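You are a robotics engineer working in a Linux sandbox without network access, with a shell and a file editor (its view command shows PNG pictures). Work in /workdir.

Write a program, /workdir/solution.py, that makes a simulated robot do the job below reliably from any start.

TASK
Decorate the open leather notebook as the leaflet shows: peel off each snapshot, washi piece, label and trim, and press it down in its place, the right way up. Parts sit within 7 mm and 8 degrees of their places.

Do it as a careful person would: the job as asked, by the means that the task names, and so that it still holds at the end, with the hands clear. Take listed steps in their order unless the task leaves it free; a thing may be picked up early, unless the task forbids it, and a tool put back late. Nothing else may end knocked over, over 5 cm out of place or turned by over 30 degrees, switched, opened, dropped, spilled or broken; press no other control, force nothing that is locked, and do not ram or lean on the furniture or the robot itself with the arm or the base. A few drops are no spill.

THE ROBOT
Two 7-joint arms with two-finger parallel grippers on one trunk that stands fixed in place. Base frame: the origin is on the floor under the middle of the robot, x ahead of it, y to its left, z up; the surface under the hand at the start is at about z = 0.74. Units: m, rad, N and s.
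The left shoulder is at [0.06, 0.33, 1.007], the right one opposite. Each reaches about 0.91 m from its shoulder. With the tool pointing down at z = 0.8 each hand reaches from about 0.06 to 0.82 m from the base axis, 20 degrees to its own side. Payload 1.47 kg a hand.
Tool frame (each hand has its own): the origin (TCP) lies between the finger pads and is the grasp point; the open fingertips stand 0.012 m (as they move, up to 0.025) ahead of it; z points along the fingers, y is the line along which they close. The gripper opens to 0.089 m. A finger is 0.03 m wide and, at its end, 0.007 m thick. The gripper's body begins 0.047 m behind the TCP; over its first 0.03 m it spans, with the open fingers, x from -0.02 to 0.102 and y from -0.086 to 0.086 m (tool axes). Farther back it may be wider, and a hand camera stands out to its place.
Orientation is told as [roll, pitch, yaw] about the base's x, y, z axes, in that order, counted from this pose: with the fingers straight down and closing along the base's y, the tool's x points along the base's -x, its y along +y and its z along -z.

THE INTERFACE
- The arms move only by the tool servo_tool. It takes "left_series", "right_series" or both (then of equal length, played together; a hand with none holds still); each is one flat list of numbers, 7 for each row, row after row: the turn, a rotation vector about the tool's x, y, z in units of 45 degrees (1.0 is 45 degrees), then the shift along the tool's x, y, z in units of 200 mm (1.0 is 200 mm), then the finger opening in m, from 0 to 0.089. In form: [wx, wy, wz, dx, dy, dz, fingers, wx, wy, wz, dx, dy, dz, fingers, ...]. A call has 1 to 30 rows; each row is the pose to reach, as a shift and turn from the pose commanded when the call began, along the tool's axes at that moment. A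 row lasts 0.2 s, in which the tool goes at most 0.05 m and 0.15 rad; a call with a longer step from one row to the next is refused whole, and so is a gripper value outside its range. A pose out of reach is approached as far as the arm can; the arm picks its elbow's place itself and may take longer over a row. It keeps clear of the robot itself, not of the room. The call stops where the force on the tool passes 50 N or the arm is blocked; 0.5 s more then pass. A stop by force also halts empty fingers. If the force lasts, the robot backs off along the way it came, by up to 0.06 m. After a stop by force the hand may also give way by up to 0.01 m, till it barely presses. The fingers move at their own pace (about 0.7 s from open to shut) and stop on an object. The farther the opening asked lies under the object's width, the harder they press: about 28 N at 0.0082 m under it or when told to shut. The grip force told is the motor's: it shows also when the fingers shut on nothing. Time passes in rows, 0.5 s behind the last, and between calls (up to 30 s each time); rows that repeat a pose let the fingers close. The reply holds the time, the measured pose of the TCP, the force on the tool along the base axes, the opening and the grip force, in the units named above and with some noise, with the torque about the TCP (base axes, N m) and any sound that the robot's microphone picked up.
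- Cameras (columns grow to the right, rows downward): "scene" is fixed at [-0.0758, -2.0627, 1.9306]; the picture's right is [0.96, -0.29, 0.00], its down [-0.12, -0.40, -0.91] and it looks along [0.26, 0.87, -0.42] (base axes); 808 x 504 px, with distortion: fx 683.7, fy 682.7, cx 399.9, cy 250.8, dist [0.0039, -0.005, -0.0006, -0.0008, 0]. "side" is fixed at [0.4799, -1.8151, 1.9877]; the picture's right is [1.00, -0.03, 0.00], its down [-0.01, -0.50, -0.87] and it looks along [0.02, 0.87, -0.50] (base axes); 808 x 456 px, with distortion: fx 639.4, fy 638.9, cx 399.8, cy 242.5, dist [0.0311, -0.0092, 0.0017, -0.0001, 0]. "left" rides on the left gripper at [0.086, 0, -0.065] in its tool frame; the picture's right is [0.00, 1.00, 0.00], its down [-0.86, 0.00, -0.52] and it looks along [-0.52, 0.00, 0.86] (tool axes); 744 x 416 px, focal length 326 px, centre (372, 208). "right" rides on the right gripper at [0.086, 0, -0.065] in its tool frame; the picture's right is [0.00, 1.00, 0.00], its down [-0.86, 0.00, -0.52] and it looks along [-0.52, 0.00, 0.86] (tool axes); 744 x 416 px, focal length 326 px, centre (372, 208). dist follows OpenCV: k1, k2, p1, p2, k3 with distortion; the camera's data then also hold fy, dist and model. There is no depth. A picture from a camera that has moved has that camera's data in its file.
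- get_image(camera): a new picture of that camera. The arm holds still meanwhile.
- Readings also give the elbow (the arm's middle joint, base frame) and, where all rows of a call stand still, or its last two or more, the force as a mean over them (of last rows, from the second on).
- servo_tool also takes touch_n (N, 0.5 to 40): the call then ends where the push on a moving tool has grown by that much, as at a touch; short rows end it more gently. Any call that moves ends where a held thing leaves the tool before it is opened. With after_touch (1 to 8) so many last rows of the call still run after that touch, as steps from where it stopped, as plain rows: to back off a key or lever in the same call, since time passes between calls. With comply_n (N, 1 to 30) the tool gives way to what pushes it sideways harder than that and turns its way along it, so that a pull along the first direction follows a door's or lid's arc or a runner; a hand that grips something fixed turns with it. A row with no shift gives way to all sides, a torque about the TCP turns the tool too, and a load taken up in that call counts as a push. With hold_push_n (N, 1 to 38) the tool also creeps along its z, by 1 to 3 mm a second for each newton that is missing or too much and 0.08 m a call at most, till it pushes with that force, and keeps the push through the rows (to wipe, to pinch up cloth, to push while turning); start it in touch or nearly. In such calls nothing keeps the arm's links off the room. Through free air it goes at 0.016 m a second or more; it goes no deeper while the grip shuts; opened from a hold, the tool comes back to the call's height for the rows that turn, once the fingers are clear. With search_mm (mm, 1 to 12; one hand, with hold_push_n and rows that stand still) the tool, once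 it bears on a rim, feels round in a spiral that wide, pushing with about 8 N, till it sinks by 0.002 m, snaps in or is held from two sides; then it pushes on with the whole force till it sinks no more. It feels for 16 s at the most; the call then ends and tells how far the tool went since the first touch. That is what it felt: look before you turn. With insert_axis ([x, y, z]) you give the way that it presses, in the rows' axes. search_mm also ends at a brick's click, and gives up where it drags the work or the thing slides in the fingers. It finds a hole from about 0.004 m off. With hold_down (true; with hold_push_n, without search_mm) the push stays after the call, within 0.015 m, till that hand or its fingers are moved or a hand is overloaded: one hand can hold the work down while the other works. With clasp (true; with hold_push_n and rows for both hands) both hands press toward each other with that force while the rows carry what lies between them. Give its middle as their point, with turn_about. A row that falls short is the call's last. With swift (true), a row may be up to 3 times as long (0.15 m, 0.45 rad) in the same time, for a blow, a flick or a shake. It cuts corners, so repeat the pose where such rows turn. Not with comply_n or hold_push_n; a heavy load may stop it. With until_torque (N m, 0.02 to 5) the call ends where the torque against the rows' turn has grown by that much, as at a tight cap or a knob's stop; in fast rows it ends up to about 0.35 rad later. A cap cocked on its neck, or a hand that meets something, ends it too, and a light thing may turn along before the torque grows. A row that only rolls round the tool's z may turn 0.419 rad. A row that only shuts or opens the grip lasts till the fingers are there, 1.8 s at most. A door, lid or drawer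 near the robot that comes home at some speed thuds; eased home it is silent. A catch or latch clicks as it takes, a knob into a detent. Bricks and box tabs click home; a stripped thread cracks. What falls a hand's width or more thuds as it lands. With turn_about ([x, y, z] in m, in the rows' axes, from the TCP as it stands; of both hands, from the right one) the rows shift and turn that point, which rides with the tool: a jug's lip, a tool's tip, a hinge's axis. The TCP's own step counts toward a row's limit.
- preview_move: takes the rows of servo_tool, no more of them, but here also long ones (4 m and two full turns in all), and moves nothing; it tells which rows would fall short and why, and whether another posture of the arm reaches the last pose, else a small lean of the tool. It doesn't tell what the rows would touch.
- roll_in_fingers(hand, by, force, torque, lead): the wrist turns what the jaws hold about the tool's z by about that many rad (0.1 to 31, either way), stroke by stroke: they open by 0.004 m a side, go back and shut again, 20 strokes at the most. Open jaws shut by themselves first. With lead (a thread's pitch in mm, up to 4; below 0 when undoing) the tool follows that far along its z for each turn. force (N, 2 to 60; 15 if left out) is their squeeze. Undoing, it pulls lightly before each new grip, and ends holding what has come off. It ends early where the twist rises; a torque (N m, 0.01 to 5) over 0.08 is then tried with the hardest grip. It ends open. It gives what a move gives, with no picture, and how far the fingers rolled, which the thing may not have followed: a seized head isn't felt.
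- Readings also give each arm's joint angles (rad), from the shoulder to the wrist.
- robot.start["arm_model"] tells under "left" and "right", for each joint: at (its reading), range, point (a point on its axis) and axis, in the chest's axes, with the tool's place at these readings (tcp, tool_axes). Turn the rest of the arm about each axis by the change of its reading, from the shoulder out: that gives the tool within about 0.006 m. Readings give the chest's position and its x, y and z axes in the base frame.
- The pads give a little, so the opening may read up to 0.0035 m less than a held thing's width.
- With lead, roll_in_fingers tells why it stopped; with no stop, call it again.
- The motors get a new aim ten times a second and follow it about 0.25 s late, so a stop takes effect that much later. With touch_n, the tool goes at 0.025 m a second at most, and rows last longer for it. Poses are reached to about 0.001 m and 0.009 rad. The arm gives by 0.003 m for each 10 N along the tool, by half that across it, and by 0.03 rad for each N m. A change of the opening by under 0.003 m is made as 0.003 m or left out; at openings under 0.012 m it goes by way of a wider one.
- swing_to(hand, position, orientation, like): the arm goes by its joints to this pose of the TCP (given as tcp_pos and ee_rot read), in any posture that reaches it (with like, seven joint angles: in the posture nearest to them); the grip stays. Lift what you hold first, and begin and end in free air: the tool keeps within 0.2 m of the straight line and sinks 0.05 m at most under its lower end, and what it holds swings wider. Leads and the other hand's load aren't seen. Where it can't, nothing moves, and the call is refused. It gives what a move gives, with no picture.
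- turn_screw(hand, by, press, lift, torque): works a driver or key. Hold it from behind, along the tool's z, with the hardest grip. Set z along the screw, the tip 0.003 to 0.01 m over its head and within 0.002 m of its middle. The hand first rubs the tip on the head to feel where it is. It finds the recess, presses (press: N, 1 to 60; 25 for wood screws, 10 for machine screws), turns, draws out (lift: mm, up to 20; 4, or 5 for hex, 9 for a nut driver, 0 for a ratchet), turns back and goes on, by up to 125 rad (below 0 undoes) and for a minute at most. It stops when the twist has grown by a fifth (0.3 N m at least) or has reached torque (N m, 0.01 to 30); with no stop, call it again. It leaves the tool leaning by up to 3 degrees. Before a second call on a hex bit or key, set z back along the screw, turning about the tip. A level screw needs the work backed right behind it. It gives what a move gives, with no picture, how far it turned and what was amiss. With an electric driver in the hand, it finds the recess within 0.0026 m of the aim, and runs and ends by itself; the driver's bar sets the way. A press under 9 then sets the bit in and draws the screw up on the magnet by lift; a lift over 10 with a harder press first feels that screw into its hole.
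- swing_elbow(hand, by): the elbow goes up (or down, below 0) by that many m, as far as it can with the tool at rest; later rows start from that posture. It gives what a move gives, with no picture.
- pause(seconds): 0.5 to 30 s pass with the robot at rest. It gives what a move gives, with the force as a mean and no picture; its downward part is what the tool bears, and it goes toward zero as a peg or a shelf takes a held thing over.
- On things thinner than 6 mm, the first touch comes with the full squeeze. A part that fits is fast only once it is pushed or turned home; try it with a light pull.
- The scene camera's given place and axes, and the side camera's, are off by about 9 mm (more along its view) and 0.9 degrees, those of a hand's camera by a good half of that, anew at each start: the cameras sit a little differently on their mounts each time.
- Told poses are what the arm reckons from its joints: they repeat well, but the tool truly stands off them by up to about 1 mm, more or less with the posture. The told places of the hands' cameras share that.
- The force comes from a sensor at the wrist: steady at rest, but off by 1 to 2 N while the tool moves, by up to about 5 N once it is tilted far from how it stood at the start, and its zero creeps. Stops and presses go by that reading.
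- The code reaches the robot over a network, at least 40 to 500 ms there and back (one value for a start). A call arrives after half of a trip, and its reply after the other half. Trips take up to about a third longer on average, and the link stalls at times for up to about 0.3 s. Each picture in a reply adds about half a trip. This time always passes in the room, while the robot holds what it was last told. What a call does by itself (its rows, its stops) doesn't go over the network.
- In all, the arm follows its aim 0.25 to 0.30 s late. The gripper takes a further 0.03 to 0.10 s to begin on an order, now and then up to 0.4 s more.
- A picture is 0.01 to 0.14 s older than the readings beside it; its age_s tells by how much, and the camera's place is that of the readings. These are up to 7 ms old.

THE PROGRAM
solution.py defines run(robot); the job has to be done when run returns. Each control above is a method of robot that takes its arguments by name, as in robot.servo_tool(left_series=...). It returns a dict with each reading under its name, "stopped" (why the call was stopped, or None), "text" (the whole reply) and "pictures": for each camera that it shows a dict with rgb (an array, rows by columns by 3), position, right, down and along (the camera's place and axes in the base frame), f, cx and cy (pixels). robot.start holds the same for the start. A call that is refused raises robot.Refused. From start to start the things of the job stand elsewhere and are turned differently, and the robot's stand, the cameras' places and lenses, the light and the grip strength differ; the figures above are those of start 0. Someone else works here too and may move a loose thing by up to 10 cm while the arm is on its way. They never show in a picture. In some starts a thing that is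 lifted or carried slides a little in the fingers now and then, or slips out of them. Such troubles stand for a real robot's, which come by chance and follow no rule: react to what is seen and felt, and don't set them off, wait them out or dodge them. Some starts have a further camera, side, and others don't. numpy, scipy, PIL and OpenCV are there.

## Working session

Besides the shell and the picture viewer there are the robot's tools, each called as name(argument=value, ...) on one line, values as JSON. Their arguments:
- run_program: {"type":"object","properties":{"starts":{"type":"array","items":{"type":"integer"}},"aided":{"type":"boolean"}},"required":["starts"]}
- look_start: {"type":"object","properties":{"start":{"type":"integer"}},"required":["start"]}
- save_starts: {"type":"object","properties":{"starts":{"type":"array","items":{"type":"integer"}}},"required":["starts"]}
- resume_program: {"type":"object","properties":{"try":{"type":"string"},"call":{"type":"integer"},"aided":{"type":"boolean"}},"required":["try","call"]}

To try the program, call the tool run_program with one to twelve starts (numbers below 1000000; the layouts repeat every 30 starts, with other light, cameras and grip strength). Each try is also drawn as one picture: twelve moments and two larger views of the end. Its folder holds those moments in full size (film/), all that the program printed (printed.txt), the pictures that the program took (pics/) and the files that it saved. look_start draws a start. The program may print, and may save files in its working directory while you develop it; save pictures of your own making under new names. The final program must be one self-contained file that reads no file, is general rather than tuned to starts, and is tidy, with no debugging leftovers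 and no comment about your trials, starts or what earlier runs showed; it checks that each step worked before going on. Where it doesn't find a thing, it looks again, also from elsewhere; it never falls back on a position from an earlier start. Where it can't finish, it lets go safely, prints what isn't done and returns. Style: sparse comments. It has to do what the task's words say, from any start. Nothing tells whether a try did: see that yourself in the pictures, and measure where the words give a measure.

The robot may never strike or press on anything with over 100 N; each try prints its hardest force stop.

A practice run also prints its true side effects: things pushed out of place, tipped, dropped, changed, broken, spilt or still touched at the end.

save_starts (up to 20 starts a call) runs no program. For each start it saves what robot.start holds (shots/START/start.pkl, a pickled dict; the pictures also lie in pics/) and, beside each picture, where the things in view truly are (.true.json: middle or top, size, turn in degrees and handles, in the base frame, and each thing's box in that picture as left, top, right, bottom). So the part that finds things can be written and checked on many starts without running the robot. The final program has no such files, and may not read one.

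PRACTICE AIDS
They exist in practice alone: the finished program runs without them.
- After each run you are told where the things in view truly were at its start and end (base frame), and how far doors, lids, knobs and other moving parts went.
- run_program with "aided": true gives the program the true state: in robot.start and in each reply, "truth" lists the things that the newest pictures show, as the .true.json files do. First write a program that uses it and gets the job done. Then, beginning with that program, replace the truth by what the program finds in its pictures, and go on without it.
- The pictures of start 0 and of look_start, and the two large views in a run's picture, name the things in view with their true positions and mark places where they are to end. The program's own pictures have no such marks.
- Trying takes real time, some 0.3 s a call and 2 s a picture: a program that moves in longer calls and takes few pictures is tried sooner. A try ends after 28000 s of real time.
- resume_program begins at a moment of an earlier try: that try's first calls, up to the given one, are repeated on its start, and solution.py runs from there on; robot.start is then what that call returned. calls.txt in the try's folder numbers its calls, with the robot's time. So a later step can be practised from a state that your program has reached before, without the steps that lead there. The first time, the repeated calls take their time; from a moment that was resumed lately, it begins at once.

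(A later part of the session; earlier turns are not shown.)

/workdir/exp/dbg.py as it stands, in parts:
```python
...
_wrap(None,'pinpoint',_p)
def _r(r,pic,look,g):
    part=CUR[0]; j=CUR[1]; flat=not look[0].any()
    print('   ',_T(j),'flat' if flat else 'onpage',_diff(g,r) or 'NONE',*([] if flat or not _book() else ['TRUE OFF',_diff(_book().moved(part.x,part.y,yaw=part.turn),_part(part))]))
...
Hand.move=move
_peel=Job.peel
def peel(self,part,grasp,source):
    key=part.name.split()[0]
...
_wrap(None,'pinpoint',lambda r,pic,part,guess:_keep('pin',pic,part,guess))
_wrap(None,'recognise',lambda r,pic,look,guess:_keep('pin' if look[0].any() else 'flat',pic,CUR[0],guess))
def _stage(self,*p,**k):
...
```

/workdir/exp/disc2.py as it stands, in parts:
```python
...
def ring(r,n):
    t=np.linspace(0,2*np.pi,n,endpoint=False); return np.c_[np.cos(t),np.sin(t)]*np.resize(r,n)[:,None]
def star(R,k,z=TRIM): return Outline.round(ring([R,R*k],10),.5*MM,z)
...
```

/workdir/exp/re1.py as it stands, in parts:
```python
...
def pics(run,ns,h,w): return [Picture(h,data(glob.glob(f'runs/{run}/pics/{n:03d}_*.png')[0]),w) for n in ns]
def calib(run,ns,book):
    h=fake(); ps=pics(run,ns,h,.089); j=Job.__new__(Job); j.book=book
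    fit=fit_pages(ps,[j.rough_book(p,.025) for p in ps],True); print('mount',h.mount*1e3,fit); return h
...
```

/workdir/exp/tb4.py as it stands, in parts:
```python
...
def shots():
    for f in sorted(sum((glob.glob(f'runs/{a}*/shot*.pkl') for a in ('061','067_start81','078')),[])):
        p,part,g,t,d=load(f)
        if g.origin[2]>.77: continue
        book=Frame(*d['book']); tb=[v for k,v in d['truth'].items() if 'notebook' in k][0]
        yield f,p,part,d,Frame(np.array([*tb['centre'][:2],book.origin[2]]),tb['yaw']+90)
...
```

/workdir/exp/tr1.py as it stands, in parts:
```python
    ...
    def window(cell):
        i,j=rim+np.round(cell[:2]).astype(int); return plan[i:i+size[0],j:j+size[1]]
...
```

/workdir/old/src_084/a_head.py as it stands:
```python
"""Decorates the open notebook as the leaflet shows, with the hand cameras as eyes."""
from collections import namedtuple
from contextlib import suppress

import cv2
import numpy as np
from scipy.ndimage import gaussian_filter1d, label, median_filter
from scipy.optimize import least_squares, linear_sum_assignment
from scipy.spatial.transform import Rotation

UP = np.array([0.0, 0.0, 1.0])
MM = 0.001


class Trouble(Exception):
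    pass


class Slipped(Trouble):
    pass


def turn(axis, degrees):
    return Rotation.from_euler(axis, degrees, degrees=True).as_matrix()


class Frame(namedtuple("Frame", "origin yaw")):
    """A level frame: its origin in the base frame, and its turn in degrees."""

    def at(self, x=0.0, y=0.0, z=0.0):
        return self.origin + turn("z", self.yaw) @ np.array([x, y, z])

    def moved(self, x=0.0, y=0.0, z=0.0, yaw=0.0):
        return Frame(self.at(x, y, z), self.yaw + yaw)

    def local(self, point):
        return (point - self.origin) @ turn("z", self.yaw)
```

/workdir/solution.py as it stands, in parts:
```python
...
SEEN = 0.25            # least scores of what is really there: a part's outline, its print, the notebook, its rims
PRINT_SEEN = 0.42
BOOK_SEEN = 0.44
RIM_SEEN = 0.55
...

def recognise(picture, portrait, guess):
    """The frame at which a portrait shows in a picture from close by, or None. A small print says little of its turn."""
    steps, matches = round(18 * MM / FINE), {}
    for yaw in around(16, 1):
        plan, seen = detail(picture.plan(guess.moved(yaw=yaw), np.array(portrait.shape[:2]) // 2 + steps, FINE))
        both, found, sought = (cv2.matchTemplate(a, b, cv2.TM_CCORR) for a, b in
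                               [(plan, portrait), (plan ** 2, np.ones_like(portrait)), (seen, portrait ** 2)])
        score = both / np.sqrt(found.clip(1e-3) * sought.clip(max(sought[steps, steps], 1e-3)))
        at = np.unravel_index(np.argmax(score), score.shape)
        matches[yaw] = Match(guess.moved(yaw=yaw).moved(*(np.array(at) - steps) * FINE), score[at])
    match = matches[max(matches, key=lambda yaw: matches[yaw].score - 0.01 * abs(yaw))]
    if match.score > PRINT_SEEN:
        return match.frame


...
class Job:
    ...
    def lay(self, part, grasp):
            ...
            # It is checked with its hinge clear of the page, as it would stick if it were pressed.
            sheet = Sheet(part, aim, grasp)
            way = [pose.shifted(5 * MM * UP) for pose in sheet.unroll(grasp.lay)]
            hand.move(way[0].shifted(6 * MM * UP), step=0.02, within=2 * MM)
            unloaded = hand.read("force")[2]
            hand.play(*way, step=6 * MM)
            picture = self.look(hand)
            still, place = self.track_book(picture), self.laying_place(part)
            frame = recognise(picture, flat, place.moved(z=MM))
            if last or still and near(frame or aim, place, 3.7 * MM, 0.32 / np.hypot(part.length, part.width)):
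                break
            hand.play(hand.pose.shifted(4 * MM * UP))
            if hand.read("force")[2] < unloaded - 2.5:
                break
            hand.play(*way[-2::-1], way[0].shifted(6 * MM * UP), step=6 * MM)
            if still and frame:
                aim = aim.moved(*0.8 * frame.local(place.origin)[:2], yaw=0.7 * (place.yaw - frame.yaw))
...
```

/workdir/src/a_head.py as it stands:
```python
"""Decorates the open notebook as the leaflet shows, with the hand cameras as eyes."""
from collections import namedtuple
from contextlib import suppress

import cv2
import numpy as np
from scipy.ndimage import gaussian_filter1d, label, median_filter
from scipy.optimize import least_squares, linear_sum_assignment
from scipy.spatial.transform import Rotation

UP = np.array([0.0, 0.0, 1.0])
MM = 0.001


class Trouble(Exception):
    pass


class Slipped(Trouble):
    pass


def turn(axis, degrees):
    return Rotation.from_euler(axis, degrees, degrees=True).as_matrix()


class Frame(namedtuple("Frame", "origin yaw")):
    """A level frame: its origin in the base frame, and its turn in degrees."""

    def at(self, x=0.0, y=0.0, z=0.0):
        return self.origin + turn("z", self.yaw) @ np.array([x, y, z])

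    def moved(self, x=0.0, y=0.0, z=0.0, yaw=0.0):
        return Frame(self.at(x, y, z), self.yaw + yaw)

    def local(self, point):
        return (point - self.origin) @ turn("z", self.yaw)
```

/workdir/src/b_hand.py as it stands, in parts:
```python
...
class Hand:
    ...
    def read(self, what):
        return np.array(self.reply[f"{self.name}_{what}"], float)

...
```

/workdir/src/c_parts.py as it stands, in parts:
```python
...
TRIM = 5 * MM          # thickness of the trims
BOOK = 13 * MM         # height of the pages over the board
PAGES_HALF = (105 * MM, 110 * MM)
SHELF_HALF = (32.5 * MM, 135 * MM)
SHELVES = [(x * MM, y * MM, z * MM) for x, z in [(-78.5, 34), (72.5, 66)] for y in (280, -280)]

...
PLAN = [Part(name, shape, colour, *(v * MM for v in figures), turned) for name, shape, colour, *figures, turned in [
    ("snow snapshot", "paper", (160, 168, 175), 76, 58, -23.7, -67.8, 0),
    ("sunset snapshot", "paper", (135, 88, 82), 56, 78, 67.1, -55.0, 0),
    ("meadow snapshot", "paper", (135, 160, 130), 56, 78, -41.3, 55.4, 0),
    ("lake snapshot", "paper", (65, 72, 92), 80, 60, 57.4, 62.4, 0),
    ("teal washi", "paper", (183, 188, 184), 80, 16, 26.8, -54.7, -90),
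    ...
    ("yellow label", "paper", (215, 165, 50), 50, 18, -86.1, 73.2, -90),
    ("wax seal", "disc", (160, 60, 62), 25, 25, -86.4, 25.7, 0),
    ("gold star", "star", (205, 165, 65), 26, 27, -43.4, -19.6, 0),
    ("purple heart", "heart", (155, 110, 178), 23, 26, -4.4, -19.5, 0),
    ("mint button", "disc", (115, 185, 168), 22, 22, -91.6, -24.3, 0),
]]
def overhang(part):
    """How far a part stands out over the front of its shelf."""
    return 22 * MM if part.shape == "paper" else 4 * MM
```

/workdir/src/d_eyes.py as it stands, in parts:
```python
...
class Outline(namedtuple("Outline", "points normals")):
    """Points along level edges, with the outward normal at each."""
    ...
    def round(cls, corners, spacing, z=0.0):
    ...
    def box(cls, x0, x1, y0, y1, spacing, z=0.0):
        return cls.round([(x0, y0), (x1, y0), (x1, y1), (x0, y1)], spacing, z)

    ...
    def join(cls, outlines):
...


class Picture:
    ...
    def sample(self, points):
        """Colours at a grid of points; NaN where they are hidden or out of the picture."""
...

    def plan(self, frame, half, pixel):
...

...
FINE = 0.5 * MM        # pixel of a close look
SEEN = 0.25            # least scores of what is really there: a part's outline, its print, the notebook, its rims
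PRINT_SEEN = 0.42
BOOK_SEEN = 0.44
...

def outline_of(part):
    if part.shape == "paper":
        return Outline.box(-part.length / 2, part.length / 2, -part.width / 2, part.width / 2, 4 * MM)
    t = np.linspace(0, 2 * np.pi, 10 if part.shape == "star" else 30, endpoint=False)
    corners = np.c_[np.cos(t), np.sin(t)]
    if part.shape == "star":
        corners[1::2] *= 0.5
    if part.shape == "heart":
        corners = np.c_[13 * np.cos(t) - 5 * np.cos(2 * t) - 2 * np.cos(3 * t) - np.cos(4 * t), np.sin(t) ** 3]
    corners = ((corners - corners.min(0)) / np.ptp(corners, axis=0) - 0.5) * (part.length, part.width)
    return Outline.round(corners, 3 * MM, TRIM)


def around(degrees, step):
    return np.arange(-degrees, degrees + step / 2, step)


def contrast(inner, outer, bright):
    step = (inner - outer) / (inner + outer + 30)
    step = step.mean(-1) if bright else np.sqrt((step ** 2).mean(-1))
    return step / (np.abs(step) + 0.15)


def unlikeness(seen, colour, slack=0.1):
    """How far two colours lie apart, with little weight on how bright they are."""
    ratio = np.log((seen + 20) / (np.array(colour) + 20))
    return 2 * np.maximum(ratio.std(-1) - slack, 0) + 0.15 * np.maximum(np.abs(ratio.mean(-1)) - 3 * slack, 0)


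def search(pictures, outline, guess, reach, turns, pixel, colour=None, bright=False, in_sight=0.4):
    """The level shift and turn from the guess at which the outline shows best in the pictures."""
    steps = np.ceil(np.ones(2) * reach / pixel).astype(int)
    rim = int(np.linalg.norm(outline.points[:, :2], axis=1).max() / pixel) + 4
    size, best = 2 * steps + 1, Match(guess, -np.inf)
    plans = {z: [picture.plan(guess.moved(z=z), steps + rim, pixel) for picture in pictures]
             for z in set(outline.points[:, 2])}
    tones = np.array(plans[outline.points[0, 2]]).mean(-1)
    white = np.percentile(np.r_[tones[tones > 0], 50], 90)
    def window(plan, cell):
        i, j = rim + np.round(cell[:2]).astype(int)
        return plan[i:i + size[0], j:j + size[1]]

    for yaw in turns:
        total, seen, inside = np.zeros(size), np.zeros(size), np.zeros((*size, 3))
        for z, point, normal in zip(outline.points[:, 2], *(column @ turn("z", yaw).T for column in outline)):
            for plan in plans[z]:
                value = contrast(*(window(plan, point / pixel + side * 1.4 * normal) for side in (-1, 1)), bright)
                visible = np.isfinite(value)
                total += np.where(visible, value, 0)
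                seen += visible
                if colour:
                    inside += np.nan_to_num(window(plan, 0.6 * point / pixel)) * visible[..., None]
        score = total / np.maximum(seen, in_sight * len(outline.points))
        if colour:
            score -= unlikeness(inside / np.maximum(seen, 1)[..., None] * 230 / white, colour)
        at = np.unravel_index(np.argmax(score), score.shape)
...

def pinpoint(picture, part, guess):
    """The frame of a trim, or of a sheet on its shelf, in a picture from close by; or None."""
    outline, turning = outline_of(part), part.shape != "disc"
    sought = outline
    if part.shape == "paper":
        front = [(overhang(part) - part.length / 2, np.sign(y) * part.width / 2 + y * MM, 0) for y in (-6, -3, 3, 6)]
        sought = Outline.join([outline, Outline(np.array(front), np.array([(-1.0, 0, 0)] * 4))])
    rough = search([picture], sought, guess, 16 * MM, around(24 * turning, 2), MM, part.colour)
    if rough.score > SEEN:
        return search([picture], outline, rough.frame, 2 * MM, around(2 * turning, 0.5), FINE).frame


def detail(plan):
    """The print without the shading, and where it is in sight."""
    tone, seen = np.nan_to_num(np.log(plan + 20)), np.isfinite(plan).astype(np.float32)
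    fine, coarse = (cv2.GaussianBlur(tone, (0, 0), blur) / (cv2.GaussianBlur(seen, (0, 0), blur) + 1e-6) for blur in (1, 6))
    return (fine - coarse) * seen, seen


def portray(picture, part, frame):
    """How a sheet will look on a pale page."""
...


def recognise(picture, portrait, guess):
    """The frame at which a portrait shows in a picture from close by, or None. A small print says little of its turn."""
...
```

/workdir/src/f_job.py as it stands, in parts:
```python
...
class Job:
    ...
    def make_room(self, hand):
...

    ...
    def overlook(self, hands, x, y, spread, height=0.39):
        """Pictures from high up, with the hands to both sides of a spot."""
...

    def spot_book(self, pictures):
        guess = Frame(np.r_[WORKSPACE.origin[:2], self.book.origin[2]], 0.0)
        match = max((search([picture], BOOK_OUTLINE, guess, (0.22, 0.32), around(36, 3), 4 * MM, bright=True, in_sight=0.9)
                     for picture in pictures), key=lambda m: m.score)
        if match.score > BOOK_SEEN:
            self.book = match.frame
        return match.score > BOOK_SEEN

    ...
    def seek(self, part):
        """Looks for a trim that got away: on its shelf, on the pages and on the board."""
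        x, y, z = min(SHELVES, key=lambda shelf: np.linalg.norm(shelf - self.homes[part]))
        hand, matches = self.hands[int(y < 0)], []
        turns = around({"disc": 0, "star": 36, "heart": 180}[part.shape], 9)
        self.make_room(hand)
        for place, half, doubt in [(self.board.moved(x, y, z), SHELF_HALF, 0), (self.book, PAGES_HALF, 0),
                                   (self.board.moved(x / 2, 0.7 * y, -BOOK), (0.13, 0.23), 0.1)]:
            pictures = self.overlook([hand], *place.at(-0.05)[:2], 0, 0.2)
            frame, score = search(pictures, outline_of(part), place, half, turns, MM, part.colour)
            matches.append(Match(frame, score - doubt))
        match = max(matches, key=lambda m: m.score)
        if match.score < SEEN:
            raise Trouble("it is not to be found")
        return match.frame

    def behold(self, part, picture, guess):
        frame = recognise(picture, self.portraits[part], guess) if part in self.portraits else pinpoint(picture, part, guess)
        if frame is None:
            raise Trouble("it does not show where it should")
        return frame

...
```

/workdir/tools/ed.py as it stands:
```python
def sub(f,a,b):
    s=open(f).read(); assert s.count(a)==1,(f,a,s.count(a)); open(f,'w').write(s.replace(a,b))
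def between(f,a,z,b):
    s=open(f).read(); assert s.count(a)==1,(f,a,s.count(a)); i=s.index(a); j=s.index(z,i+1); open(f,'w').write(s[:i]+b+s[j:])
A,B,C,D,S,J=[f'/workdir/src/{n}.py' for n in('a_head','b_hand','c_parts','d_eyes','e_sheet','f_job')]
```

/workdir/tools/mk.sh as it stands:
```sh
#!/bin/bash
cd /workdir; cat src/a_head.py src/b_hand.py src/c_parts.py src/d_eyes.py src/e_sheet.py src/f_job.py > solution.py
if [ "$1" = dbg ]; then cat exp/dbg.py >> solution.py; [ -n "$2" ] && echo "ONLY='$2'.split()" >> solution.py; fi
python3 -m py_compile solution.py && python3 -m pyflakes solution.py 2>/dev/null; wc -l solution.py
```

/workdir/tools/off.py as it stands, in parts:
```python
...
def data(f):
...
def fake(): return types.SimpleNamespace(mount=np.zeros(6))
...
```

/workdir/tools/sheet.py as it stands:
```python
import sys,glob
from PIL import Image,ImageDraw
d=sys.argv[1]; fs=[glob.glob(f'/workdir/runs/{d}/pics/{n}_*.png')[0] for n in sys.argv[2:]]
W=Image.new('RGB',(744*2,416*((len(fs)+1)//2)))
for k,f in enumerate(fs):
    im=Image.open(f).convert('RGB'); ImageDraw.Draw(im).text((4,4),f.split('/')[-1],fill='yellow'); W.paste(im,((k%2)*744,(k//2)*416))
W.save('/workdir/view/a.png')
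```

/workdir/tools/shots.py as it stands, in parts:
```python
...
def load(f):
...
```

```bash
cd /workdir && python3 - <<'E'
exec(open('tools/ed.py').read())
sub(C,'("wax seal", "disc"','("wax seal", "seal"'); sub(C,'("mint button", "disc"','("mint button", "button"')
sub(C,'''SHELVES = [''','''HALF_PERIOD = {"seal": 36, "star": 36, "heart": 180, "button": 45}    # degrees; a trim's look repeats with its turn
ROUND = ("seal", "button")
SHELVES = [''')
sub(D,'''SEEN = 0.25            # least scores of what is really there: a part's outline, its print, the notebook, its rims
''','''SHEET_SEEN = 0.25      # least scores of what is really there
TRIM_SEEN = 0.75
''')
between(D,'def outline_of(part):','def around(','''def ring(radii, count):
    t = np.linspace(0, 2 * np.pi, count, endpoint=False)
    return np.c_[np.cos(t), np.sin(t)] * np.resize(radii, (count, 1))


def outline_of(part):
    if part.shape == "paper":
        return Outline.box(-part.length / 2, part.length / 2, -part.width / 2, part.width / 2, 4 * MM)
    corners = ring([2, 1], 10) if part.shape == "star" else ring(1, 30)
    if part.shape == "heart":
        t = np.arctan2(corners[:, 1], corners[:, 0])
        corners = np.c_[13 * np.cos(t) - 5 * np.cos(2 * t) - 2 * np.cos(3 * t) - np.cos(4 * t), np.sin(t) ** 3]
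    corners = ((corners - corners.min(0)) / np.ptp(corners, axis=0) - 0.5) * (part.length, part.width)
    return Outline.round(corners, 3 * MM, TRIM)


''')
between(D,'def contrast(','def unlikeness(','''def soften(step, knee=0.15):
    return step / (np.abs(step) + knee)


def brighter(step):
    return soften(step.mean(-1))


def different(step):
    return soften(np.sqrt((step ** 2).mean(-1)))


def contrast_of(part):
    """A trim also has more of its hue than what it lies on, even in the shade."""
    hue = np.log(part.colour) - np.log(part.colour).mean()
    if part.shape == "paper":
        return different
    return lambda step: different(step) + soften(step @ hue / np.linalg.norm(hue), 0.05)


''')
sub(D,'turns, pixel, colour=None, bright=False, in_sight=0.4)','turns, pixel, contrast=brighter, colour=None, in_sight=0.4)')
sub(D,'''                value = contrast(*(window(plan, point / pixel + side * 1.4 * normal) for side in (-1, 1)), bright)
''','''                inner, outer = (window(plan, point / pixel + side * 1.4 * normal) for side in (-1, 1))
                value = contrast((inner - outer) / (inner + outer + 30))
''')
between(D,'def pinpoint(','def detail(','''def read_turn(picture, part, frame):
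    """A round trim shows its turn only by dark marks: its holes, or the near flanks of its raised star."""
    holes = np.c_[ring(3.4 * MM, 8)[1::2], np.zeros(4)]
    marks = Outline(holes + TRIM * UP, holes / (1.7 * MM))
    if part.shape == "seal":
        marks = Outline.round(ring([7.2 * MM, 3.7 * MM], 10), FINE, TRIM)
    shifts = np.array([[frame.at(x * MM, y * MM)] for x in around(1, 0.25) for y in around(1, 0.25)])

    def darkness(yaw):
        points, normals = (column @ turn("z", frame.yaw + yaw).T for column in marks)
        weights = (normals @ (picture.told[0] - frame.origin)).clip(0) if part.shape == "seal" else np.ones(4)
        inner, mark, outer = (np.log(picture.sample(shifts + points + side * MM * normals) @ (0.6, 0.3, 0.1) + 10) for side in (-1, 0, 1))
        return (np.nan_to_num(0.7 * inner + 0.3 * outer - mark) @ weights).max() / np.linalg.norm(weights)

    yaw = max(around(HALF_PERIOD[part.shape], 1), key=darkness)
    return yaw if abs(yaw) > 5 else 0


def pinpoint(picture, part, guess):
    """The frame of a trim, or of a sheet on its shelf, in a picture from close by; or None."""
    outline, turning = outline_of(part), part.shape not in ROUND
    sought = outline
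    if part.shape == "paper":
        front = [(overhang(part) - part.length / 2, np.sign(y) * part.width / 2 + y * MM, 0) for y in (-6, -3, 3, 6)]
        sought = Outline.join([outline, Outline(np.array(front), np.array([(-1.0, 0, 0)] * 4))])
    rough = search([picture], sought, guess, 16 * MM, around(24 * turning, 2), MM, contrast_of(part), part.colour)
    if rough.score > (SHEET_SEEN if part.shape == "paper" else TRIM_SEEN):
        frame = search([picture], outline, rough.frame, 2 * MM, around(2 * turning, 0.5), FINE, different).frame
        return frame if turning else frame.moved(yaw=read_turn(picture, part, frame))


''')
s=open(D).read().replace(', bright=True',''); open(D,'w').write(s)
s=open(J).read().replace(', bright=True',''); open(J,'w').write(s)
sub(J,'''        turns = around({"disc": 0, "star": 36, "heart": 180}[part.shape], 9)
''','''        turns = around(0 if part.shape in ROUND else HALF_PERIOD[part.shape], 9)
''')
sub(J,'turns, MM, part.colour)','turns, MM, contrast_of(part), part.colour)')
sub(J,'match.score < SEEN','match.score < TRIM_SEEN')
E
grep -n "bright\|disc\|[^_]SEEN" src/*.py
cat > exp/tr2.py <<'E'
exec(open('/workdir/exp/tr1.py').read().split('def maps')[0])
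LAST=[]; _s=search; MODE=[0]
def search(*a,**k):
    if MODE[0] and a[5]==FINE: a=(*a[:6],contrast_of(part))
    r=_s(*a,**k); LAST.append(r); return r
rng=np.random.default_rng(0)
for MODE[0] in(0,1):
  E={}
  for f,p,part,g,t in T:
    g2=g.moved(*rng.uniform(-3,3,2)*MM,yaw=rng.uniform(-12,12)*(part.shape not in ROUND)+rng.choice([-25,-12,0,12,25])*(part.shape in ROUND))
    r=pinpoint(p,part,g2)
    if r is None: print('NONE',f,part.name,LAST[-1].score); continue
    E.setdefault(part.name,[]).append([*t.local(r.origin)[:2]*1e3,r.yaw-t.yaw,LAST[-2].score])
  for n,e in E.items(): e=np.array(e); print(MODE,n,len(e),'mean',e.mean(0),'std',e.std(0),'max',np.abs(e).max(0),'min score',e[:,3].min().round(2))
E
time python3 exp/tr2.py
```

```text
src/d_eyes.py:120:def brighter(step):
src/d_eyes.py:137:    """How far two colours lie apart, with little weight on how bright they are."""
src/d_eyes.py:142:def search(pictures, outline, guess, reach, turns, pixel, contrast=brighter, colour=None, in_sight=0.4):
[0] wax seal 39 mean [ 0.58 -0.04  0.11  1.41] std [1.12 0.6  1.59 0.06] max [2.59 1.89 5.37 1.5 ] min score 1.29
[0] gold star 53 mean [-0.08 -0.16  0.41  1.31] std [0.7  0.74 0.87 0.08] max [1.68 2.32 3.13 1.45] min score 1.09
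[0] purple heart 40 mean [ 0.61 -0.08 -0.05  1.1 ] std [0.63 0.8  1.84 0.03] max [1.79 1.53 6.43 1.15] min score 1.03
[0] mint button 37 mean [ 0.21 -0.27  0.03  1.24] std [1.3  0.89 0.95 0.05] max [2.88 1.91 3.   1.33] min score 1.15
[1] wax seal 39 mean [ 0.63 -0.05  0.29  1.41] std [1.17 0.62 1.32 0.06] max [2.53 1.8  4.37 1.5 ] min score 1.29
[1] gold star 53 mean [ 0.04 -0.08  0.15  1.32] std [0.68 0.78 0.83 0.08] max [1.62 2.32 2.45 1.44] min score 1.1
[1] purple heart 40 mean [ 0.61 -0.05  0.36  1.11] std [0.59 0.74 1.38 0.03] max [1.57 1.4  3.96 1.17] min score 1.02
[1] mint button 37 mean [ 0.26 -0.26 -0.08  1.24] std [1.38 0.82 1.31 0.05] max [2.39 1.53 3.25 1.33] min score 1.16
real	0m26.850s
user	0m26.539s
sys	0m0.388s
```

```bash
cd /workdir && python3 - <<'E'
exec(open('tools/ed.py').read())
sub(D,'FINE, different).frame','FINE, contrast_of(part)).frame')
E
cat > exp/tr3.py <<'E'
__name__='x'
exec(open('/workdir/exp/re1.py').read())
h=fake(); h.mount=np.array([9.03,.77,-7.44,3.57,3.1,-5.41])*1e-3
book=Frame(np.array([.4945,.146,.753]),-.6); board=Frame(np.array([.49,.15,.753]),0); x,y,z=SHELVES[0]
import time
for n,place,half in((510,board.moved(x,y,z),SHELF_HALF),(514,book,PAGES_HALF),(519,board.moved(x/2,.7*y,-BOOK),(.13,.23))):
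    p=pics('084_start145',[n],h,.089)
    for part in PLAN[10:]:
        t0=time.time(); m=search(p,outline_of(part),place,half,around(0 if part.shape in ROUND else HALF_PERIOD[part.shape],9),MM,contrast_of(part),part.colour)
        print(n,part.name,round(m.score,2),book.local(m.frame.origin)*1e3,m.frame.yaw,round(time.time()-t0,1))
h=calib('084_start94',[16,45,48,50,53],Frame(np.array([.44,.1,.753]),0))
part=PLAN[8]; p=pics('084_start94',[401],h,.06)[0]; f=pinpoint(p,part,Frame(np.array([.485,-.282,.819]),0)); print(f)
por=portray(p,part,f); p=pics('084_start94',[419],h,.06)[0]; g=Frame(np.array([.342,.045,.753]),-91)
PRINT_SEEN=0; _M=Match; S=[]
def Match(a,b): S.append(b); return _M(a,b)
r=recognise(p,por,g); print(r,np.array(S))
E
python3 exp/tr3.py; cat exp/fl3.py | head -30
```

```text
510 wax seal -0.01 [-120.11  391.76   34.  ] 0.0 0.0
510 gold star 0.08 [-119.12  392.77   34.  ] -36.0 0.2
510 purple heart 0.28 [-114.66  157.81   34.  ] 135.0 0.9
510 mint button 0.3 [-112.25  404.85   34.  ] 0.0 0.0
514 wax seal 1.52 [-90.  24.   0.] -0.6 0.1
514 gold star 1.21 [-47. -20.   0.] -0.6 0.5
514 purple heart 0.82 [53. 41.  0.] 143.4 2.6
514 mint button 0.77 [54. 45.  0.] -0.6 0.1
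519 wax seal 1.57 [-83.93  17.12 -13.  ] 0.0 0.2
519 gold star 1.0 [-39.45 -28.41 -13.  ] 0.0 1.5
519 purple heart 0.7 [ 39.16   8.41 -13.  ] -135.0 6.4
519 mint button 0.81 [ 76.43  78.8  -13.  ] 0.0 0.2
mount [-0.12 -1.58  4.47 -2.64 -0.77 -5.53] Fit(frame=Frame(origin=array([0.44, 0.1 , 0.75]), yaw=np.float64(-0.07813534102732078)), score=np.float64(0.9287245444801715), support=np.int64(1733))
Frame(origin=array([ 0.49, -0.28,  0.82]), yaw=np.float64(0.0))
Frame(origin=array([0.34, 0.04, 0.75]), yaw=np.float64(-92.0)) [0.19 0.21 0.22 0.24 0.25 0.27 0.28 0.31 0.32 0.34 0.36 0.4  0.42 0.43 0.44 0.43 0.41 0.4  0.37 0.34 0.31 0.28 0.24 0.25 0.25 0.25 0.23 0.2  0.18 0.17 0.16 0.16 0.16]
exec(open('/workdir/tools/shots.py').read())
rows={}
for f in sorted(sum((glob.glob(f'runs/{a}*/shot*.pkl') for a in ('078_start91','081')),[])):
    p,part,g,t,d=load(f)
    if part.shape!='paper': continue
    if g.origin[2]>.77:
        r=pinpoint(p,part,g); look=portray(p,part,r); continue
    L=look.copy()
    if d['kind']=='flat': L[:len(L)//3+7]=0
    book=Frame(*d['book']); tb=[v for k,v in d['truth'].items() if 'notebook' in k][0]; tb=Frame(np.array([*tb['centre'][:2],book.origin[2]]),tb['yaw']+90)
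    T=tb.moved(part.x,part.y,yaw=part.turn); tt=T.local(t.origin)*1e3; tyaw=t.yaw-T.yaw
    G=book.moved(part.x,part.y,yaw=part.turn)
    r=recognise(p,L,G.moved(z=MM*(d['kind']=='flat')))
    if r is None: print('none',f[5:],part.name,d['kind']); continue
    e=G.local(r.origin)*1e3
    rows.setdefault((d['kind'],part.name.split()[1]),[]).append((e[0]-tt[0]*(d['kind']=='pin'),e[1]-tt[1],r.yaw-G.yaw-tyaw,tyaw))
for k,v in rows.items():
    v=np.array(v); print(k,len(v),'mean',v.mean(0)[:3],'std',v.std(0)[:3],'max',np.abs(v).max(0)[:3])
print(np.array(rows['flat','label']).T[2:].round())
```

```bash
cd /workdir && python3 - <<'E'
exec(open('tools/ed.py').read())
sub(D,'TRIM_SEEN = 0.75','TRIM_SEEN = 0.9')
between(J,'        hand, matches = self.hands[int(y < 0)], []','    def behold(','''        hand, turns = self.hands[int(y < 0)], around(0 if part.shape in ROUND else HALF_PERIOD[part.shape], 9)
        self.make_room(hand)
        for place, half in [(self.board.moved(x, y, z), SHELF_HALF), (self.book, PAGES_HALF),
                            (self.board.moved(x / 2, 0.7 * y, -BOOK), (0.13, 0.23))]:
            pictures = self.overlook([hand], *place.at(-0.05)[:2], 0, 0.2)
            match = search(pictures, outline_of(part), place, half, turns, MM, contrast_of(part), part.colour)
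            if match.score > TRIM_SEEN:
                return match.frame
        raise Trouble("it is not to be found")

''')
E
cat > exp/fl4.py <<'E'
__name__='x'
exec(open('/workdir/tools/shots.py').read())
exec(open('/workdir/exp/re1.py').read().split("LAST=[]")[0].split('\n',1)[1])
cases=[]
for f in sorted(sum((glob.glob(f'runs/{a}*/shot*.pkl') for a in ('062_start81','067_start34','078','081')),[])):
    p,part,g,t,d=load(f)
    if part.shape!='paper': continue
    if g.origin[2]>.77:
        r=pinpoint(p,part,g); src=(p,part,r); continue
    if part.y<0 and (d['kind']=='flat' or cases[-1][0] is not src or cases[-1][1]=='flat' if cases else True): cases.append((src,d['kind'],p,Frame(*d['book']).moved(part.x,part.y,yaw=part.turn),t))
h=fake(); h.mount=np.array([-0.12,-1.58,4.47,-2.64,-0.77,-5.53])*1e-3
part=PLAN[8]; p=pics('084_start94',[401],h,.06)[0]; f=pinpoint(p,part,Frame(np.array([.485,-.282,.819]),0)); g=Frame(np.array([.342,.045,.753]),-93)
cases.append(((p,part,f),'pin',pics('084_start94',[419],h,.06)[0],g,g))
def portray(picture,part,frame,page):
    half = np.array([part.length, part.width]) / 2 / FINE
    white = np.nanpercentile(picture.plan(frame, (half + 16).astype(int), FINE), 95,axis=(0,1))
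    sheet = picture.plan(frame, (half - 1).astype(int), FINE)
    if page is None: page=.85*white.mean()/white
    return detail(np.pad(sheet/white/page, ((5, 5), (5, 5), (0, 0)), constant_values=1)*(white*page).astype(np.float32))[0].astype(np.float32)
PRINT_SEEN=0; _M=Match; S=[]
def Match(a,b): S.append(b); return _M(a,b)
_a=around
def around(a,b): return _a(6,2) if a==16 else _a(a,b)
for page in(None,(.85,.75,.55),(.85,.78,.62),(.9,.8,.55),(.75,.66,.45)):
    rows={}
    for (ps,part,fr),kind,p,g,t in cases:
        L=portray(ps,part,fr,page)
        if kind=='flat': L[:len(L)//3+7]=0
        S.clear(); r=recognise(p,L,g.moved(z=MM*(kind=='flat'))); rows.setdefault((kind,part.name[:4]),[]).append((max(S),np.linalg.norm(t.local(r.origin)[:2])*1e3))
    print(page,' '.join(f"{k[0][0]}.{k[1]} {np.min(v,0)[0]:.2f}/{np.mean(v,0)[0]:.2f}"+(f"/{np.max(v,0)[1]:.1f}" if k[0]=='pin' else '') for k,v in sorted(rows.items())),flush=True)
E
time python3 exp/fl4.py
```

```text
None f.pink 0.30/0.51 f.red  0.52/0.60 f.snow 0.45/0.53 f.suns 0.64/0.72 f.teal 0.32/0.56 p.pink 0.29/0.57/349.9 p.red  0.74/0.79/1.6 p.snow 0.80/0.88/2.5 p.suns 0.72/0.86/2.2 p.teal 0.69/0.75/2.9
(0.85, 0.75, 0.55) f.pink 0.35/0.47 f.red  0.42/0.53 f.snow 0.45/0.53 f.suns 0.63/0.71 f.teal 0.25/0.43 p.pink 0.22/0.51/359.0 p.red  0.66/0.73/1.3 p.snow 0.83/0.86/2.5 p.suns 0.73/0.86/2.2 p.teal 0.43/0.64/2.9
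(0.85, 0.78, 0.62) f.pink 0.43/0.51 f.red  0.49/0.57 f.snow 0.46/0.54 f.suns 0.63/0.72 f.teal 0.33/0.49 p.pink 0.23/0.55/349.9 p.red  0.73/0.77/1.3 p.snow 0.85/0.88/2.5 p.suns 0.73/0.86/2.2 p.teal 0.53/0.70/2.9
(0.9, 0.8, 0.55) f.pink 0.37/0.46 f.red  0.46/0.55 f.snow 0.45/0.53 f.suns 0.63/0.71 f.teal 0.30/0.47 p.pink 0.22/0.53/341.1 p.red  0.69/0.75/1.3 p.snow 0.83/0.87/2.5 p.suns 0.73/0.86/2.2 p.teal 0.49/0.67/2.9
(0.75, 0.66, 0.45) f.pink 0.32/0.43 f.red  0.20/0.39 f.snow 0.44/0.50 f.suns 0.61/0.70 f.teal 0.23/0.32 p.pink 0.23/0.42/333.6 p.red  0.38/0.58/1.3 p.snow 0.77/0.80/2.5 p.suns 0.73/0.85/2.2 p.teal 0.31/0.49/14.7
real	1m6.471s
user	1m5.578s
sys	0m0.367s
```

```bash
cd /workdir && python3 - <<'E'
exec(open('tools/ed.py').read())
sub(D,'PRINT_SEEN = 0.42\n','PRINT_SEEN = 0.35\nHELD_PRINT_SEEN = 0.42\n')
sub(D,'def recognise(picture, portrait, guess):','def recognise(picture, portrait, guess, least=PRINT_SEEN):')
sub(D,'if match.score > PRINT_SEEN:','if match.score > least:')
sub(J,'recognise(picture, flat, place.moved(z=MM))','recognise(picture, flat, place.moved(z=MM), HELD_PRINT_SEEN)')
X='exp/dbg.py'
sub(X,'def _r(r,pic,look,g):','def _r(r,pic,look,g,*a):')
sub(X,"lambda r,pic,look,guess:_keep","lambda r,pic,look,guess,*a:_keep")
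sub(X,"_peel=Job.peel\n","""_carry=Job.carry
def carry(self,part,grasp,start):
    key=part.name.split()[0]
    if key in globals().get('TWIST',{}): start=start.moved(yaw=TWIST.pop(key)); print('    TWISTING',key)
    _carry(self,part,grasp,start)
Job.carry=carry
_peel=Job.peel
""")
E
tools/mk.sh dbg "wax gold purple mint"; echo "TWIST=dict(wax=-17,mint=21)" >> solution.py
```

```text
1245 solution.py
```

run_program(starts=[47,145], aided=true)

```text
start 47: the program ran to its end; ended at 263 s after 166 calls; force stops 0; side effects: none; picture: runs/085_start47/film.png
truly, at the start (base frame, m): small lake snapshot middle [0.498, 0.347, 0.819], turned -90.0 degrees; small meadow snapshot middle [0.486, 0.242, 0.819], turned -90.0 degrees; small sunset snapshot middle [0.486, -0.142, 0.819], turned -90.0 degrees; small snow snapshot middle [0.496, -0.247, 0.819], turned -90.0 degrees; long beige washi piece middle [0.348, 0.265, 0.787], turned 0.0 degrees; long teal washi piece middle [0.348, 0.215, 0.787], turned 0.0 degrees; long red washi piece middle [0.348, -0.115, 0.787], turned 0.0 degrees; long blue washi piece middle [0.348, -0.165, 0.787], turned 0.0 degrees; yellow caption label middle [0.485, 0.432, 0.819], turned 0.0 degrees; pink caption label middle [0.485, -0.332, 0.819], turned 0.0 degrees; stick-on wax seal middle [0.337, 0.34, 0.79], turned -90.0 degrees; stick-on gold star middle [0.338, 0.41, 0.79], turned -90.0 degrees; stick-on purple heart middle [0.337, -0.24, 0.79], turned -90.0 degrees; stick-on mint button middle [0.337, -0.31, 0.79], turned -90.0 degrees; sticker project board middle [0.405, 0.05, 0.779], turned -90.0 degrees; open leather notebook middle [0.44, 0.05, 0.75], turned -90.0 degrees
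truly, at the end (base frame, m): small lake snapshot middle [0.498, 0.347, 0.819], turned -90.0 degrees; small meadow snapshot middle [0.486, 0.242, 0.819], turned -90.0 degrees; small sunset snapshot middle [0.486, -0.142, 0.819], turned -90.0 degrees; small snow snapshot middle [0.496, -0.247, 0.819], turned -90.0 degrees; long beige washi piece middle [0.348, 0.265, 0.787], turned 0.0 degrees; long teal washi piece middle [0.348, 0.215, 0.787], turned 0.0 degrees; long red washi piece middle [0.348, -0.115, 0.787], turned 0.0 degrees; long blue washi piece middle [0.348, -0.165, 0.787], turned 0.0 degrees; yellow caption label middle [0.485, 0.432, 0.819], turned 0.0 degrees; pink caption label middle [0.485, -0.332, 0.819], turned 0.0 degrees; stick-on wax seal middle [0.354, 0.075, 0.756], turned -88.0 degrees; stick-on gold star middle [0.397, 0.029, 0.756], turned -90.0 degrees; stick-on purple heart middle [0.436, 0.029, 0.756], turned -89.0 degrees; stick-on mint button middle [0.349, 0.024, 0.756], turned -92.0 degrees
[10s #6] spot_book True 0.67 [4. 2. 2.] 0.0
[36s #19] spot_book True 0.7 [8. 2. 0.] 0.0
[61s #35] calibrated left [  5.1  -1.9  -2.3  -2.2   8.4 -11.2] 0.85 [441.1  48.8 753. ] [ 1.1 -1.2  0. ] 0.1
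[93s #50] calibrated right [-0.2 -0.1 -2.3 10.2 -3.9  3. ] 0.91 [440.   48.5 753. ] [ 0.  -1.5  0. ] 0.1
  shelved 4 of 4 missing [] max err 2.7531033513618
[103s #54] wax seal left 180 0 90 90
    [103s #55] pinpoint 1.5 from guess [0.  0.5 0. ] 0.0 err [ 1.7 -0.6  0. ] 0.1 
    TWISTING wax
    [119s #65] carry w 33.2 
    [121s #67] pinpoint 1.4 from guess [-1. -0.  0.] 15.0 err [ 1.8 -1.   0. ] -0.9 TRUE OFF [-1.6 -0.7  0. ] 16.0
    [135s #77] carry w 32.8 
    [136s #79] pinpoint 1.38 from guess [ 0.5 -0.5  0. ] 0.0 err [ 2.3 -0.8  0. ] -2.0 TRUE OFF [-0.6 -0.7  0. ] 2.0
    [142s #82] press w 0.0 
    [144s #84] pinpoint 1.4 from guess [ 0.5 -0.5  0. ] 0.0 err [ 2.4 -1.1  0. ] -1.9 TRUE OFF [-0.6 -0.7  0. ] 2.0
[151s #89] gold star left 198 0 90 90
    [151s #90] pinpoint 1.39 from guess [ 0.5 -0.   0. ] -1.0 err [ 1.7 -0.6  0. ] -0.9 
    [169s #100] carry w 34.4 -2,3,3
    [170s #102] pinpoint 1.31 from guess [-1. -1.  0.] -1.0 err [-0.1 -0.9  0. ] -0.9 TRUE OFF [ 0.4 -1.4  0. ] 0.0
    [176s #105] press w 0.0 
    [177s #107] pinpoint 1.34 from guess [-1. -1.  0.] -1.0 err [ 0.3 -1.   0. ] -0.8 TRUE OFF [ 0.4 -1.4  0. ] 0.0
[186s #112] purple heart left 0 0 90 90
    [186s #113] pinpoint 1.06 from guess [-0.5  0.5  0. ] -1.0 err [ 0.8 -0.8  0. ] -0.9 
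    [204s #124] carry w 34.4 0,0,3
    [205s #126] pinpoint 1.01 from guess [-0.  -0.5  0. ] 1.0 err [ 0.6 -0.3  0. ] 0.0 TRUE OFF [ 0.4 -1.5  0. ] 1.0
    [210s #129] press w 0.0 
    [212s #131] pinpoint 1.0 from guess [0. 0. 0.] 2.0 err [0.9 0.2 0. ] 1.0 TRUE OFF [ 0.4 -1.5  0. ] 1.0
[217s #134] mint button left 0 0 90 90
    [217s #135] pinpoint 1.23 from guess [-1.5  1.5  0. ] 0.0 err [-0.6 -1.1  0. ] 0.1 
    TWISTING mint
    [234s #145] carry w 30.4 
    [235s #147] pinpoint 1.2 from guess [ 1.5 -0.5  0. ] -17.0 err [-0.1 -1.6  0. ] 2.1 TRUE OFF [ 3.6 -0.7  0. ] -19.0
    [250s #157] carry w 30.4 
    [251s #159] pinpoint 1.23 from guess [-1.5 -1.   0. ] 0.0 err [-0.6 -0.9  0. ] 2.1 TRUE OFF [ 0.6 -1.7  0. ] -2.0
    [256s #162] press w 0.0 
    [258s #164] pinpoint 1.22 from guess [-1.5 -1.   0. ] -6.0 err [-0.4 -1.3  0. ] -3.9 TRUE OFF [-0.4 -1.7  0. ] -2.0
All parts are pressed down in their places.
END 263.0 166 12.983235247 book (array([441.6,  48.2, 753. ]), np.float64(0.1))

start 145: the program ran to its end; ended at 549 s after 273 calls; force stops 0; side effects: spread heart is still touched; picture: runs/085_start145/film.png
truly, at the start (base frame, m): small lake snapshot middle [0.548, 0.447, 0.819], turned -90.0 degrees; small meadow snapshot middle [0.536, 0.342, 0.819], turned -90.0 degrees; small sunset snapshot middle [0.536, -0.042, 0.819], turned -90.0 degrees; small snow snapshot middle [0.546, -0.147, 0.819], turned -90.0 degrees; long beige washi piece middle [0.398, 0.365, 0.787], turned 0.0 degrees; long teal washi piece middle [0.398, 0.315, 0.787], turned 0.0 degrees; long red washi piece middle [0.398, -0.015, 0.787], turned 0.0 degrees; long blue washi piece middle [0.398, -0.065, 0.787], turned 0.0 degrees; yellow caption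 label middle [0.535, 0.532, 0.819], turned 0.0 degrees; pink caption label middle [0.535, -0.232, 0.819], turned 0.0 degrees; stick-on wax seal middle [0.387, 0.44, 0.79], turned -90.0 degrees; stick-on gold star middle [0.388, 0.51, 0.79], turned -90.0 degrees; stick-on purple heart middle [0.387, -0.14, 0.79], turned -90.0 degrees; stick-on mint button middle [0.387, -0.21, 0.79], turned -90.0 degrees; sticker project board middle [0.455, 0.15, 0.779], turned -90.0 degrees; open leather notebook middle [0.49, 0.15, 0.75], turned -90.0 degrees
truly, at the end (base frame, m): small lake snapshot middle [0.548, 0.447, 0.819], turned -90.0 degrees; small meadow snapshot middle [0.536, 0.342, 0.819], turned -90.0 degrees; small sunset snapshot middle [0.536, -0.042, 0.819], turned -90.0 degrees; small snow snapshot middle [0.546, -0.147, 0.819], turned -90.0 degrees; long beige washi piece middle [0.398, 0.365, 0.787], turned 0.0 degrees; long teal washi piece middle [0.398, 0.315, 0.787], turned 0.0 degrees; long red washi piece middle [0.398, -0.015, 0.787], turned 0.0 degrees; long blue washi piece middle [0.398, -0.065, 0.787], turned 0.0 degrees; yellow caption label middle [0.535, 0.532, 0.819], turned 0.0 degrees; pink caption label middle [0.535, -0.232, 0.819], turned 0.0 degrees; stick-on wax seal middle [0.404, 0.176, 0.756], turned -90.0 degrees; stick-on gold star middle [0.445, 0.131, 0.756], turned -91.0 degrees; stick-on purple heart middle [0.371, 0.364, 1.278], turned 92.0 degrees; stick-on mint button middle [0.399, 0.126, 0.755], turned -90.0 degrees
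] -1.0 err [-1.1 -0.2  0.2] 0.1 TRUE OFF [-1.6 -0.4  0. ] -1.0
    [186s #99] press w 0.0 
    [188s #101] pinpoint 1.13 from guess [-2.5  0.   0. ] -1.0 err [-1.2 -0.5  0.2] 0.2 TRUE OFF [-1.6 -0.4  0. ] -1.0
[198s #107] purple heart left 0 0 90 90
    [198s #108] pinpoint 1.13 from guess [-1.5 -1.   0. ] 2.0 err [-1.  -0.4  0.2] 2.1 
    [216s #118] carry w 34.4 
    [218s #120] pinpoint 1.06 from guess [-0.5 -0.   0. ] -2.0 err [-0.6 -0.3  0.2] -0.8 TRUE OFF [-0.6 -0.5  0. ] -1.0
    [224s #123] press w 0.0 
    [226s #125] pinpoint -0.07 from guess  err  
purple heart: it does not show where it should
[250s #137] spot_book True 0.64 [-2.   2.   0.2] 0.0
  shelved 2 of 2 missing [] max err 713.9629717315395
      outline 0.7
      outline 0.46
      outline 0.67
purple heart: it is not to be found
[300s #158] spot_book True 0.63 [-2.   2.   0.2] 0.0
  shelved 2 of 2 missing [] max err 748.365468874487
      outline 0.68
      outline 0.44
      outline 0.67
purple heart: it is not to be found
[350s #179] spot_book True 0.64 [-2.   2.   0.2] 0.0
  shelved 2 of 2 missing [] max err 781.3876678728241
      outline 0.71
      outline 0.48
      outline 0.66
purple heart: it is not to be found
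[401s #199] mint button left 0 0 90 90
    [401s #200] pinpoint 1.25 from guess [-2.  -0.5  0. ] 0.0 err [-2.5 -0.3  0.2] 0.0 
    TWISTING mint
mint button: the fingers do not get down beside it
[427s #213] spot_book True 0.64 [-2.   2.   0.2] 0.0
  shelved 1 of 1 missing [] max err 1.1178725304111576
      outline 1.33
[448s #222] seek mint button z 34 err [-1.4  1.   0.2] 0.2 tilt 0
[459s #225] mint button left 180 0 90 90
    [459s #226] pinpoint 1.17 from guess [ 1.5 -1.5  0. ] 0.0 err [ 0.1 -0.5  0.2] 0.2 
mint button: the fingers do not get down beside it
[486s #240] spot_book True 0.65 [-2.   2.   0.2] 0.0
  shelved 1 of 1 missing [] max err 1.1178725304111576
      outline 1.3
[508s #249] seek mint button z 34 err [-1.4  1.   0.2] 0.2 tilt 0
[516s #253] mint button right 180 0 90 90
    [516s #254] pinpoint 1.18 from guess [ 1.5 -0.5  0. ] 0.0 err [0.1 0.5 0.2] 0.2 
    [534s #264] carry w 30.4 -1,0,3
    [536s #266] pinpoint 1.27 from guess [0. 0. 0.] 0.0 err [-0.9  0.4  0.2] -0.1 TRUE OFF [0.6 0.3 0. ] 0.0
    [542s #269] press w 0.0 -4,-4,14
    [543s #271] pinpoint 1.28 from guess [-0.   0.5  0. ] 0.0 err [-0.9  1.1  0.2] -0.1 TRUE OFF [0.6 0.3 0. ] 0.0
Not done: purple heart
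END 548.5 273 55.666857589 book (array([489.8, 150.7, 753.2]), np.float64(-0.1))
```

```bash
cd /workdir && head -32 runs/085_start145/printed.txt | cut -c1-200; ls runs/085_start145/pics/*.png | xargs -n1 basename | tr '\n' ' '; sed -n '112,128p' runs/085_start145/calls.txt | tr '\n' ';'; ls runs/085_start145/film
```

```text
[19s #8] spot_book True 0.65 [ 6. 10.  2.] 0.0
[48s #21] spot_book True 0.68 [ 6.  10.   0.2] 0.0
[66s #31] calibrated left [ 9.1  0.9 -7.5  3.4  3.  -4.9] 0.95 [489.6 149.3 753.2] [-0.4 -0.7  0.2] 0.2
[98s #46] calibrated right [-0.7 -3.6 -2.2 -1.1 -9.3 -6. ] 0.88 [489.  150.5 753.2] [-1.   0.5  0.2] 0.1
  shelved 4 of 4 missing [] max err 0.795275957362152
[109s #50] wax seal left 180 0 90 90
    [109s #51] pinpoint 1.32 from guess [-0.5 -0.5  0. ] 0.0 err [ 0.1 -0.4  0.2] 0.1 
    TWISTING wax
    [127s #61] carry w 33.2 
    [129s #63] pinpoint 1.35 from guess [-0.5 -0.5  0. ] 16.0 err [-0.1 -0.5  0.2] -0.9 TRUE OFF [-0.6 -0.7  0. ] 17.0
    [144s #73] carry w 32.8 
    [146s #75] pinpoint 1.35 from guess [ 0.5 -0.5  0. ] 0.0 err [ 0.1 -0.4  0.2] 0.1 TRUE OFF [ 0.4 -0.7  0. ] 0.0
    [152s #78] press w 0.0 
    [153s #80] pinpoint 1.34 from guess [ 0.5 -0.5  0. ] 0.0 err [ 0.  -0.4  0.2] 0.1 TRUE OFF [ 0.4 -0.7  0. ] 0.0
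[159s #83] gold star left 162 0 90 90
    [159s #84] pinpoint 1.36 from guess [ 0.5 -0.5  0. ] 1.0 err [ 0.5 -0.7  0.2] 1.1 
    [179s #94] carry w 34.4 
    [180s #96] pinpoint 1.15 from guess [-2.5  0.   0. ] -1.0 err [-1.1 -0.2  0.2] 0.1 TRUE OFF [-1.6 -0.4  0. ] -1.0
    [186s #99] press w 0.0 
    [188s #101] pinpoint 1.13 from guess [-2.5  0.   0. ] -1.0 err [-1.2 -0.5  0.2] 0.2 TRUE OFF [-1.6 -0.4  0. ] -1.0
[198s #107] purple heart left 0 0 90 90
    [198s #108] pinpoint 1.13 from guess [-1.5 -1.   0. ] 2.0 err [-1.  -0.4  0.2] 2.1 
    [216s #118] carry w 34.4 
    [218s #120] pinpoint 1.06 from guess [-0.5 -0.   0. ] -2.0 err [-0.6 -0.3  0.2] -0.8 TRUE OFF [-0.6 -0.5  0. ] -1.0
    [224s #123] press w 0.0 
    [226s #125] pinpoint -0.07 from guess  err  
purple heart: it does not show where it should
[250s #137] spot_book True 0.64 [-2.   2.   0.2] 0.0
  shelved 2 of 2 missing [] max err 713.9629717315395
      outline 0.7
      outline 0.46
      outline 0.67
000_left.png 000_right.png 000_scene.png 000_side.png 009_left.png 010_right.png 015_left.png 016_right.png 030_left.png 033_left.png 036_left.png 038_left.png 041_left.png 047_right.png 049_right.png 056_right.png 059_right.png 061_right.png 068_left.png 075_left.png 082_left.png 090_left.png 097_left.png 102_left.png 107_left.png 114_left.png 121_left.png 127_left.png 135_left.png 142_left.png 148_left.png 154_left.png 167_left.png 168_right.png 174_left.png 175_right.png 178_right.png 180_right.png 183_right.png 191_left.png 192_right.png 197_left.png 198_right.png 202_right.png 204_right.png 206_right.png 214_left.png 215_right.png 221_left.png 222_right.png 225_right.png 227_right.png 230_right.png 239_left.png 252_left.png 253_right.png 258_left.png 259_right.png 263_right.png 267_left.png 281_left.png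 282_right.png 288_left.png 289_right.png 292_right.png 297_right.png 304_right.png 310_right.png 315_right.png 112 205.4 s servo_tool;113 209.5 s servo_tool;114 209.9 s get_image;115 211.6 s servo_tool;116 213.1 s servo_tool;117 214.4 s servo_tool;118 215.9 s servo_tool;119 217.5 s servo_tool;120 217.9 s get_image;121 219.8 s servo_tool;122 222.5 s servo_tool;123 223.6 s servo_tool;124 225.5 s servo_tool;125 225.8 s get_image;126 227.8 s servo_tool;127 229.5 s servo_tool;128 230.8 s servo_tool;00_0s.png
01_26s.png
02_51s.png
03_77s.png
04_102s.png
05_131s.png
06_174s.png
07_223s.png
08_280s.png
09_357s.png
10_448s.png
11_549s.png
```

```bash
cd /workdir && python3 tools/sheet.py 085_start145 148 154 167 239
```

```text
(no output)
```

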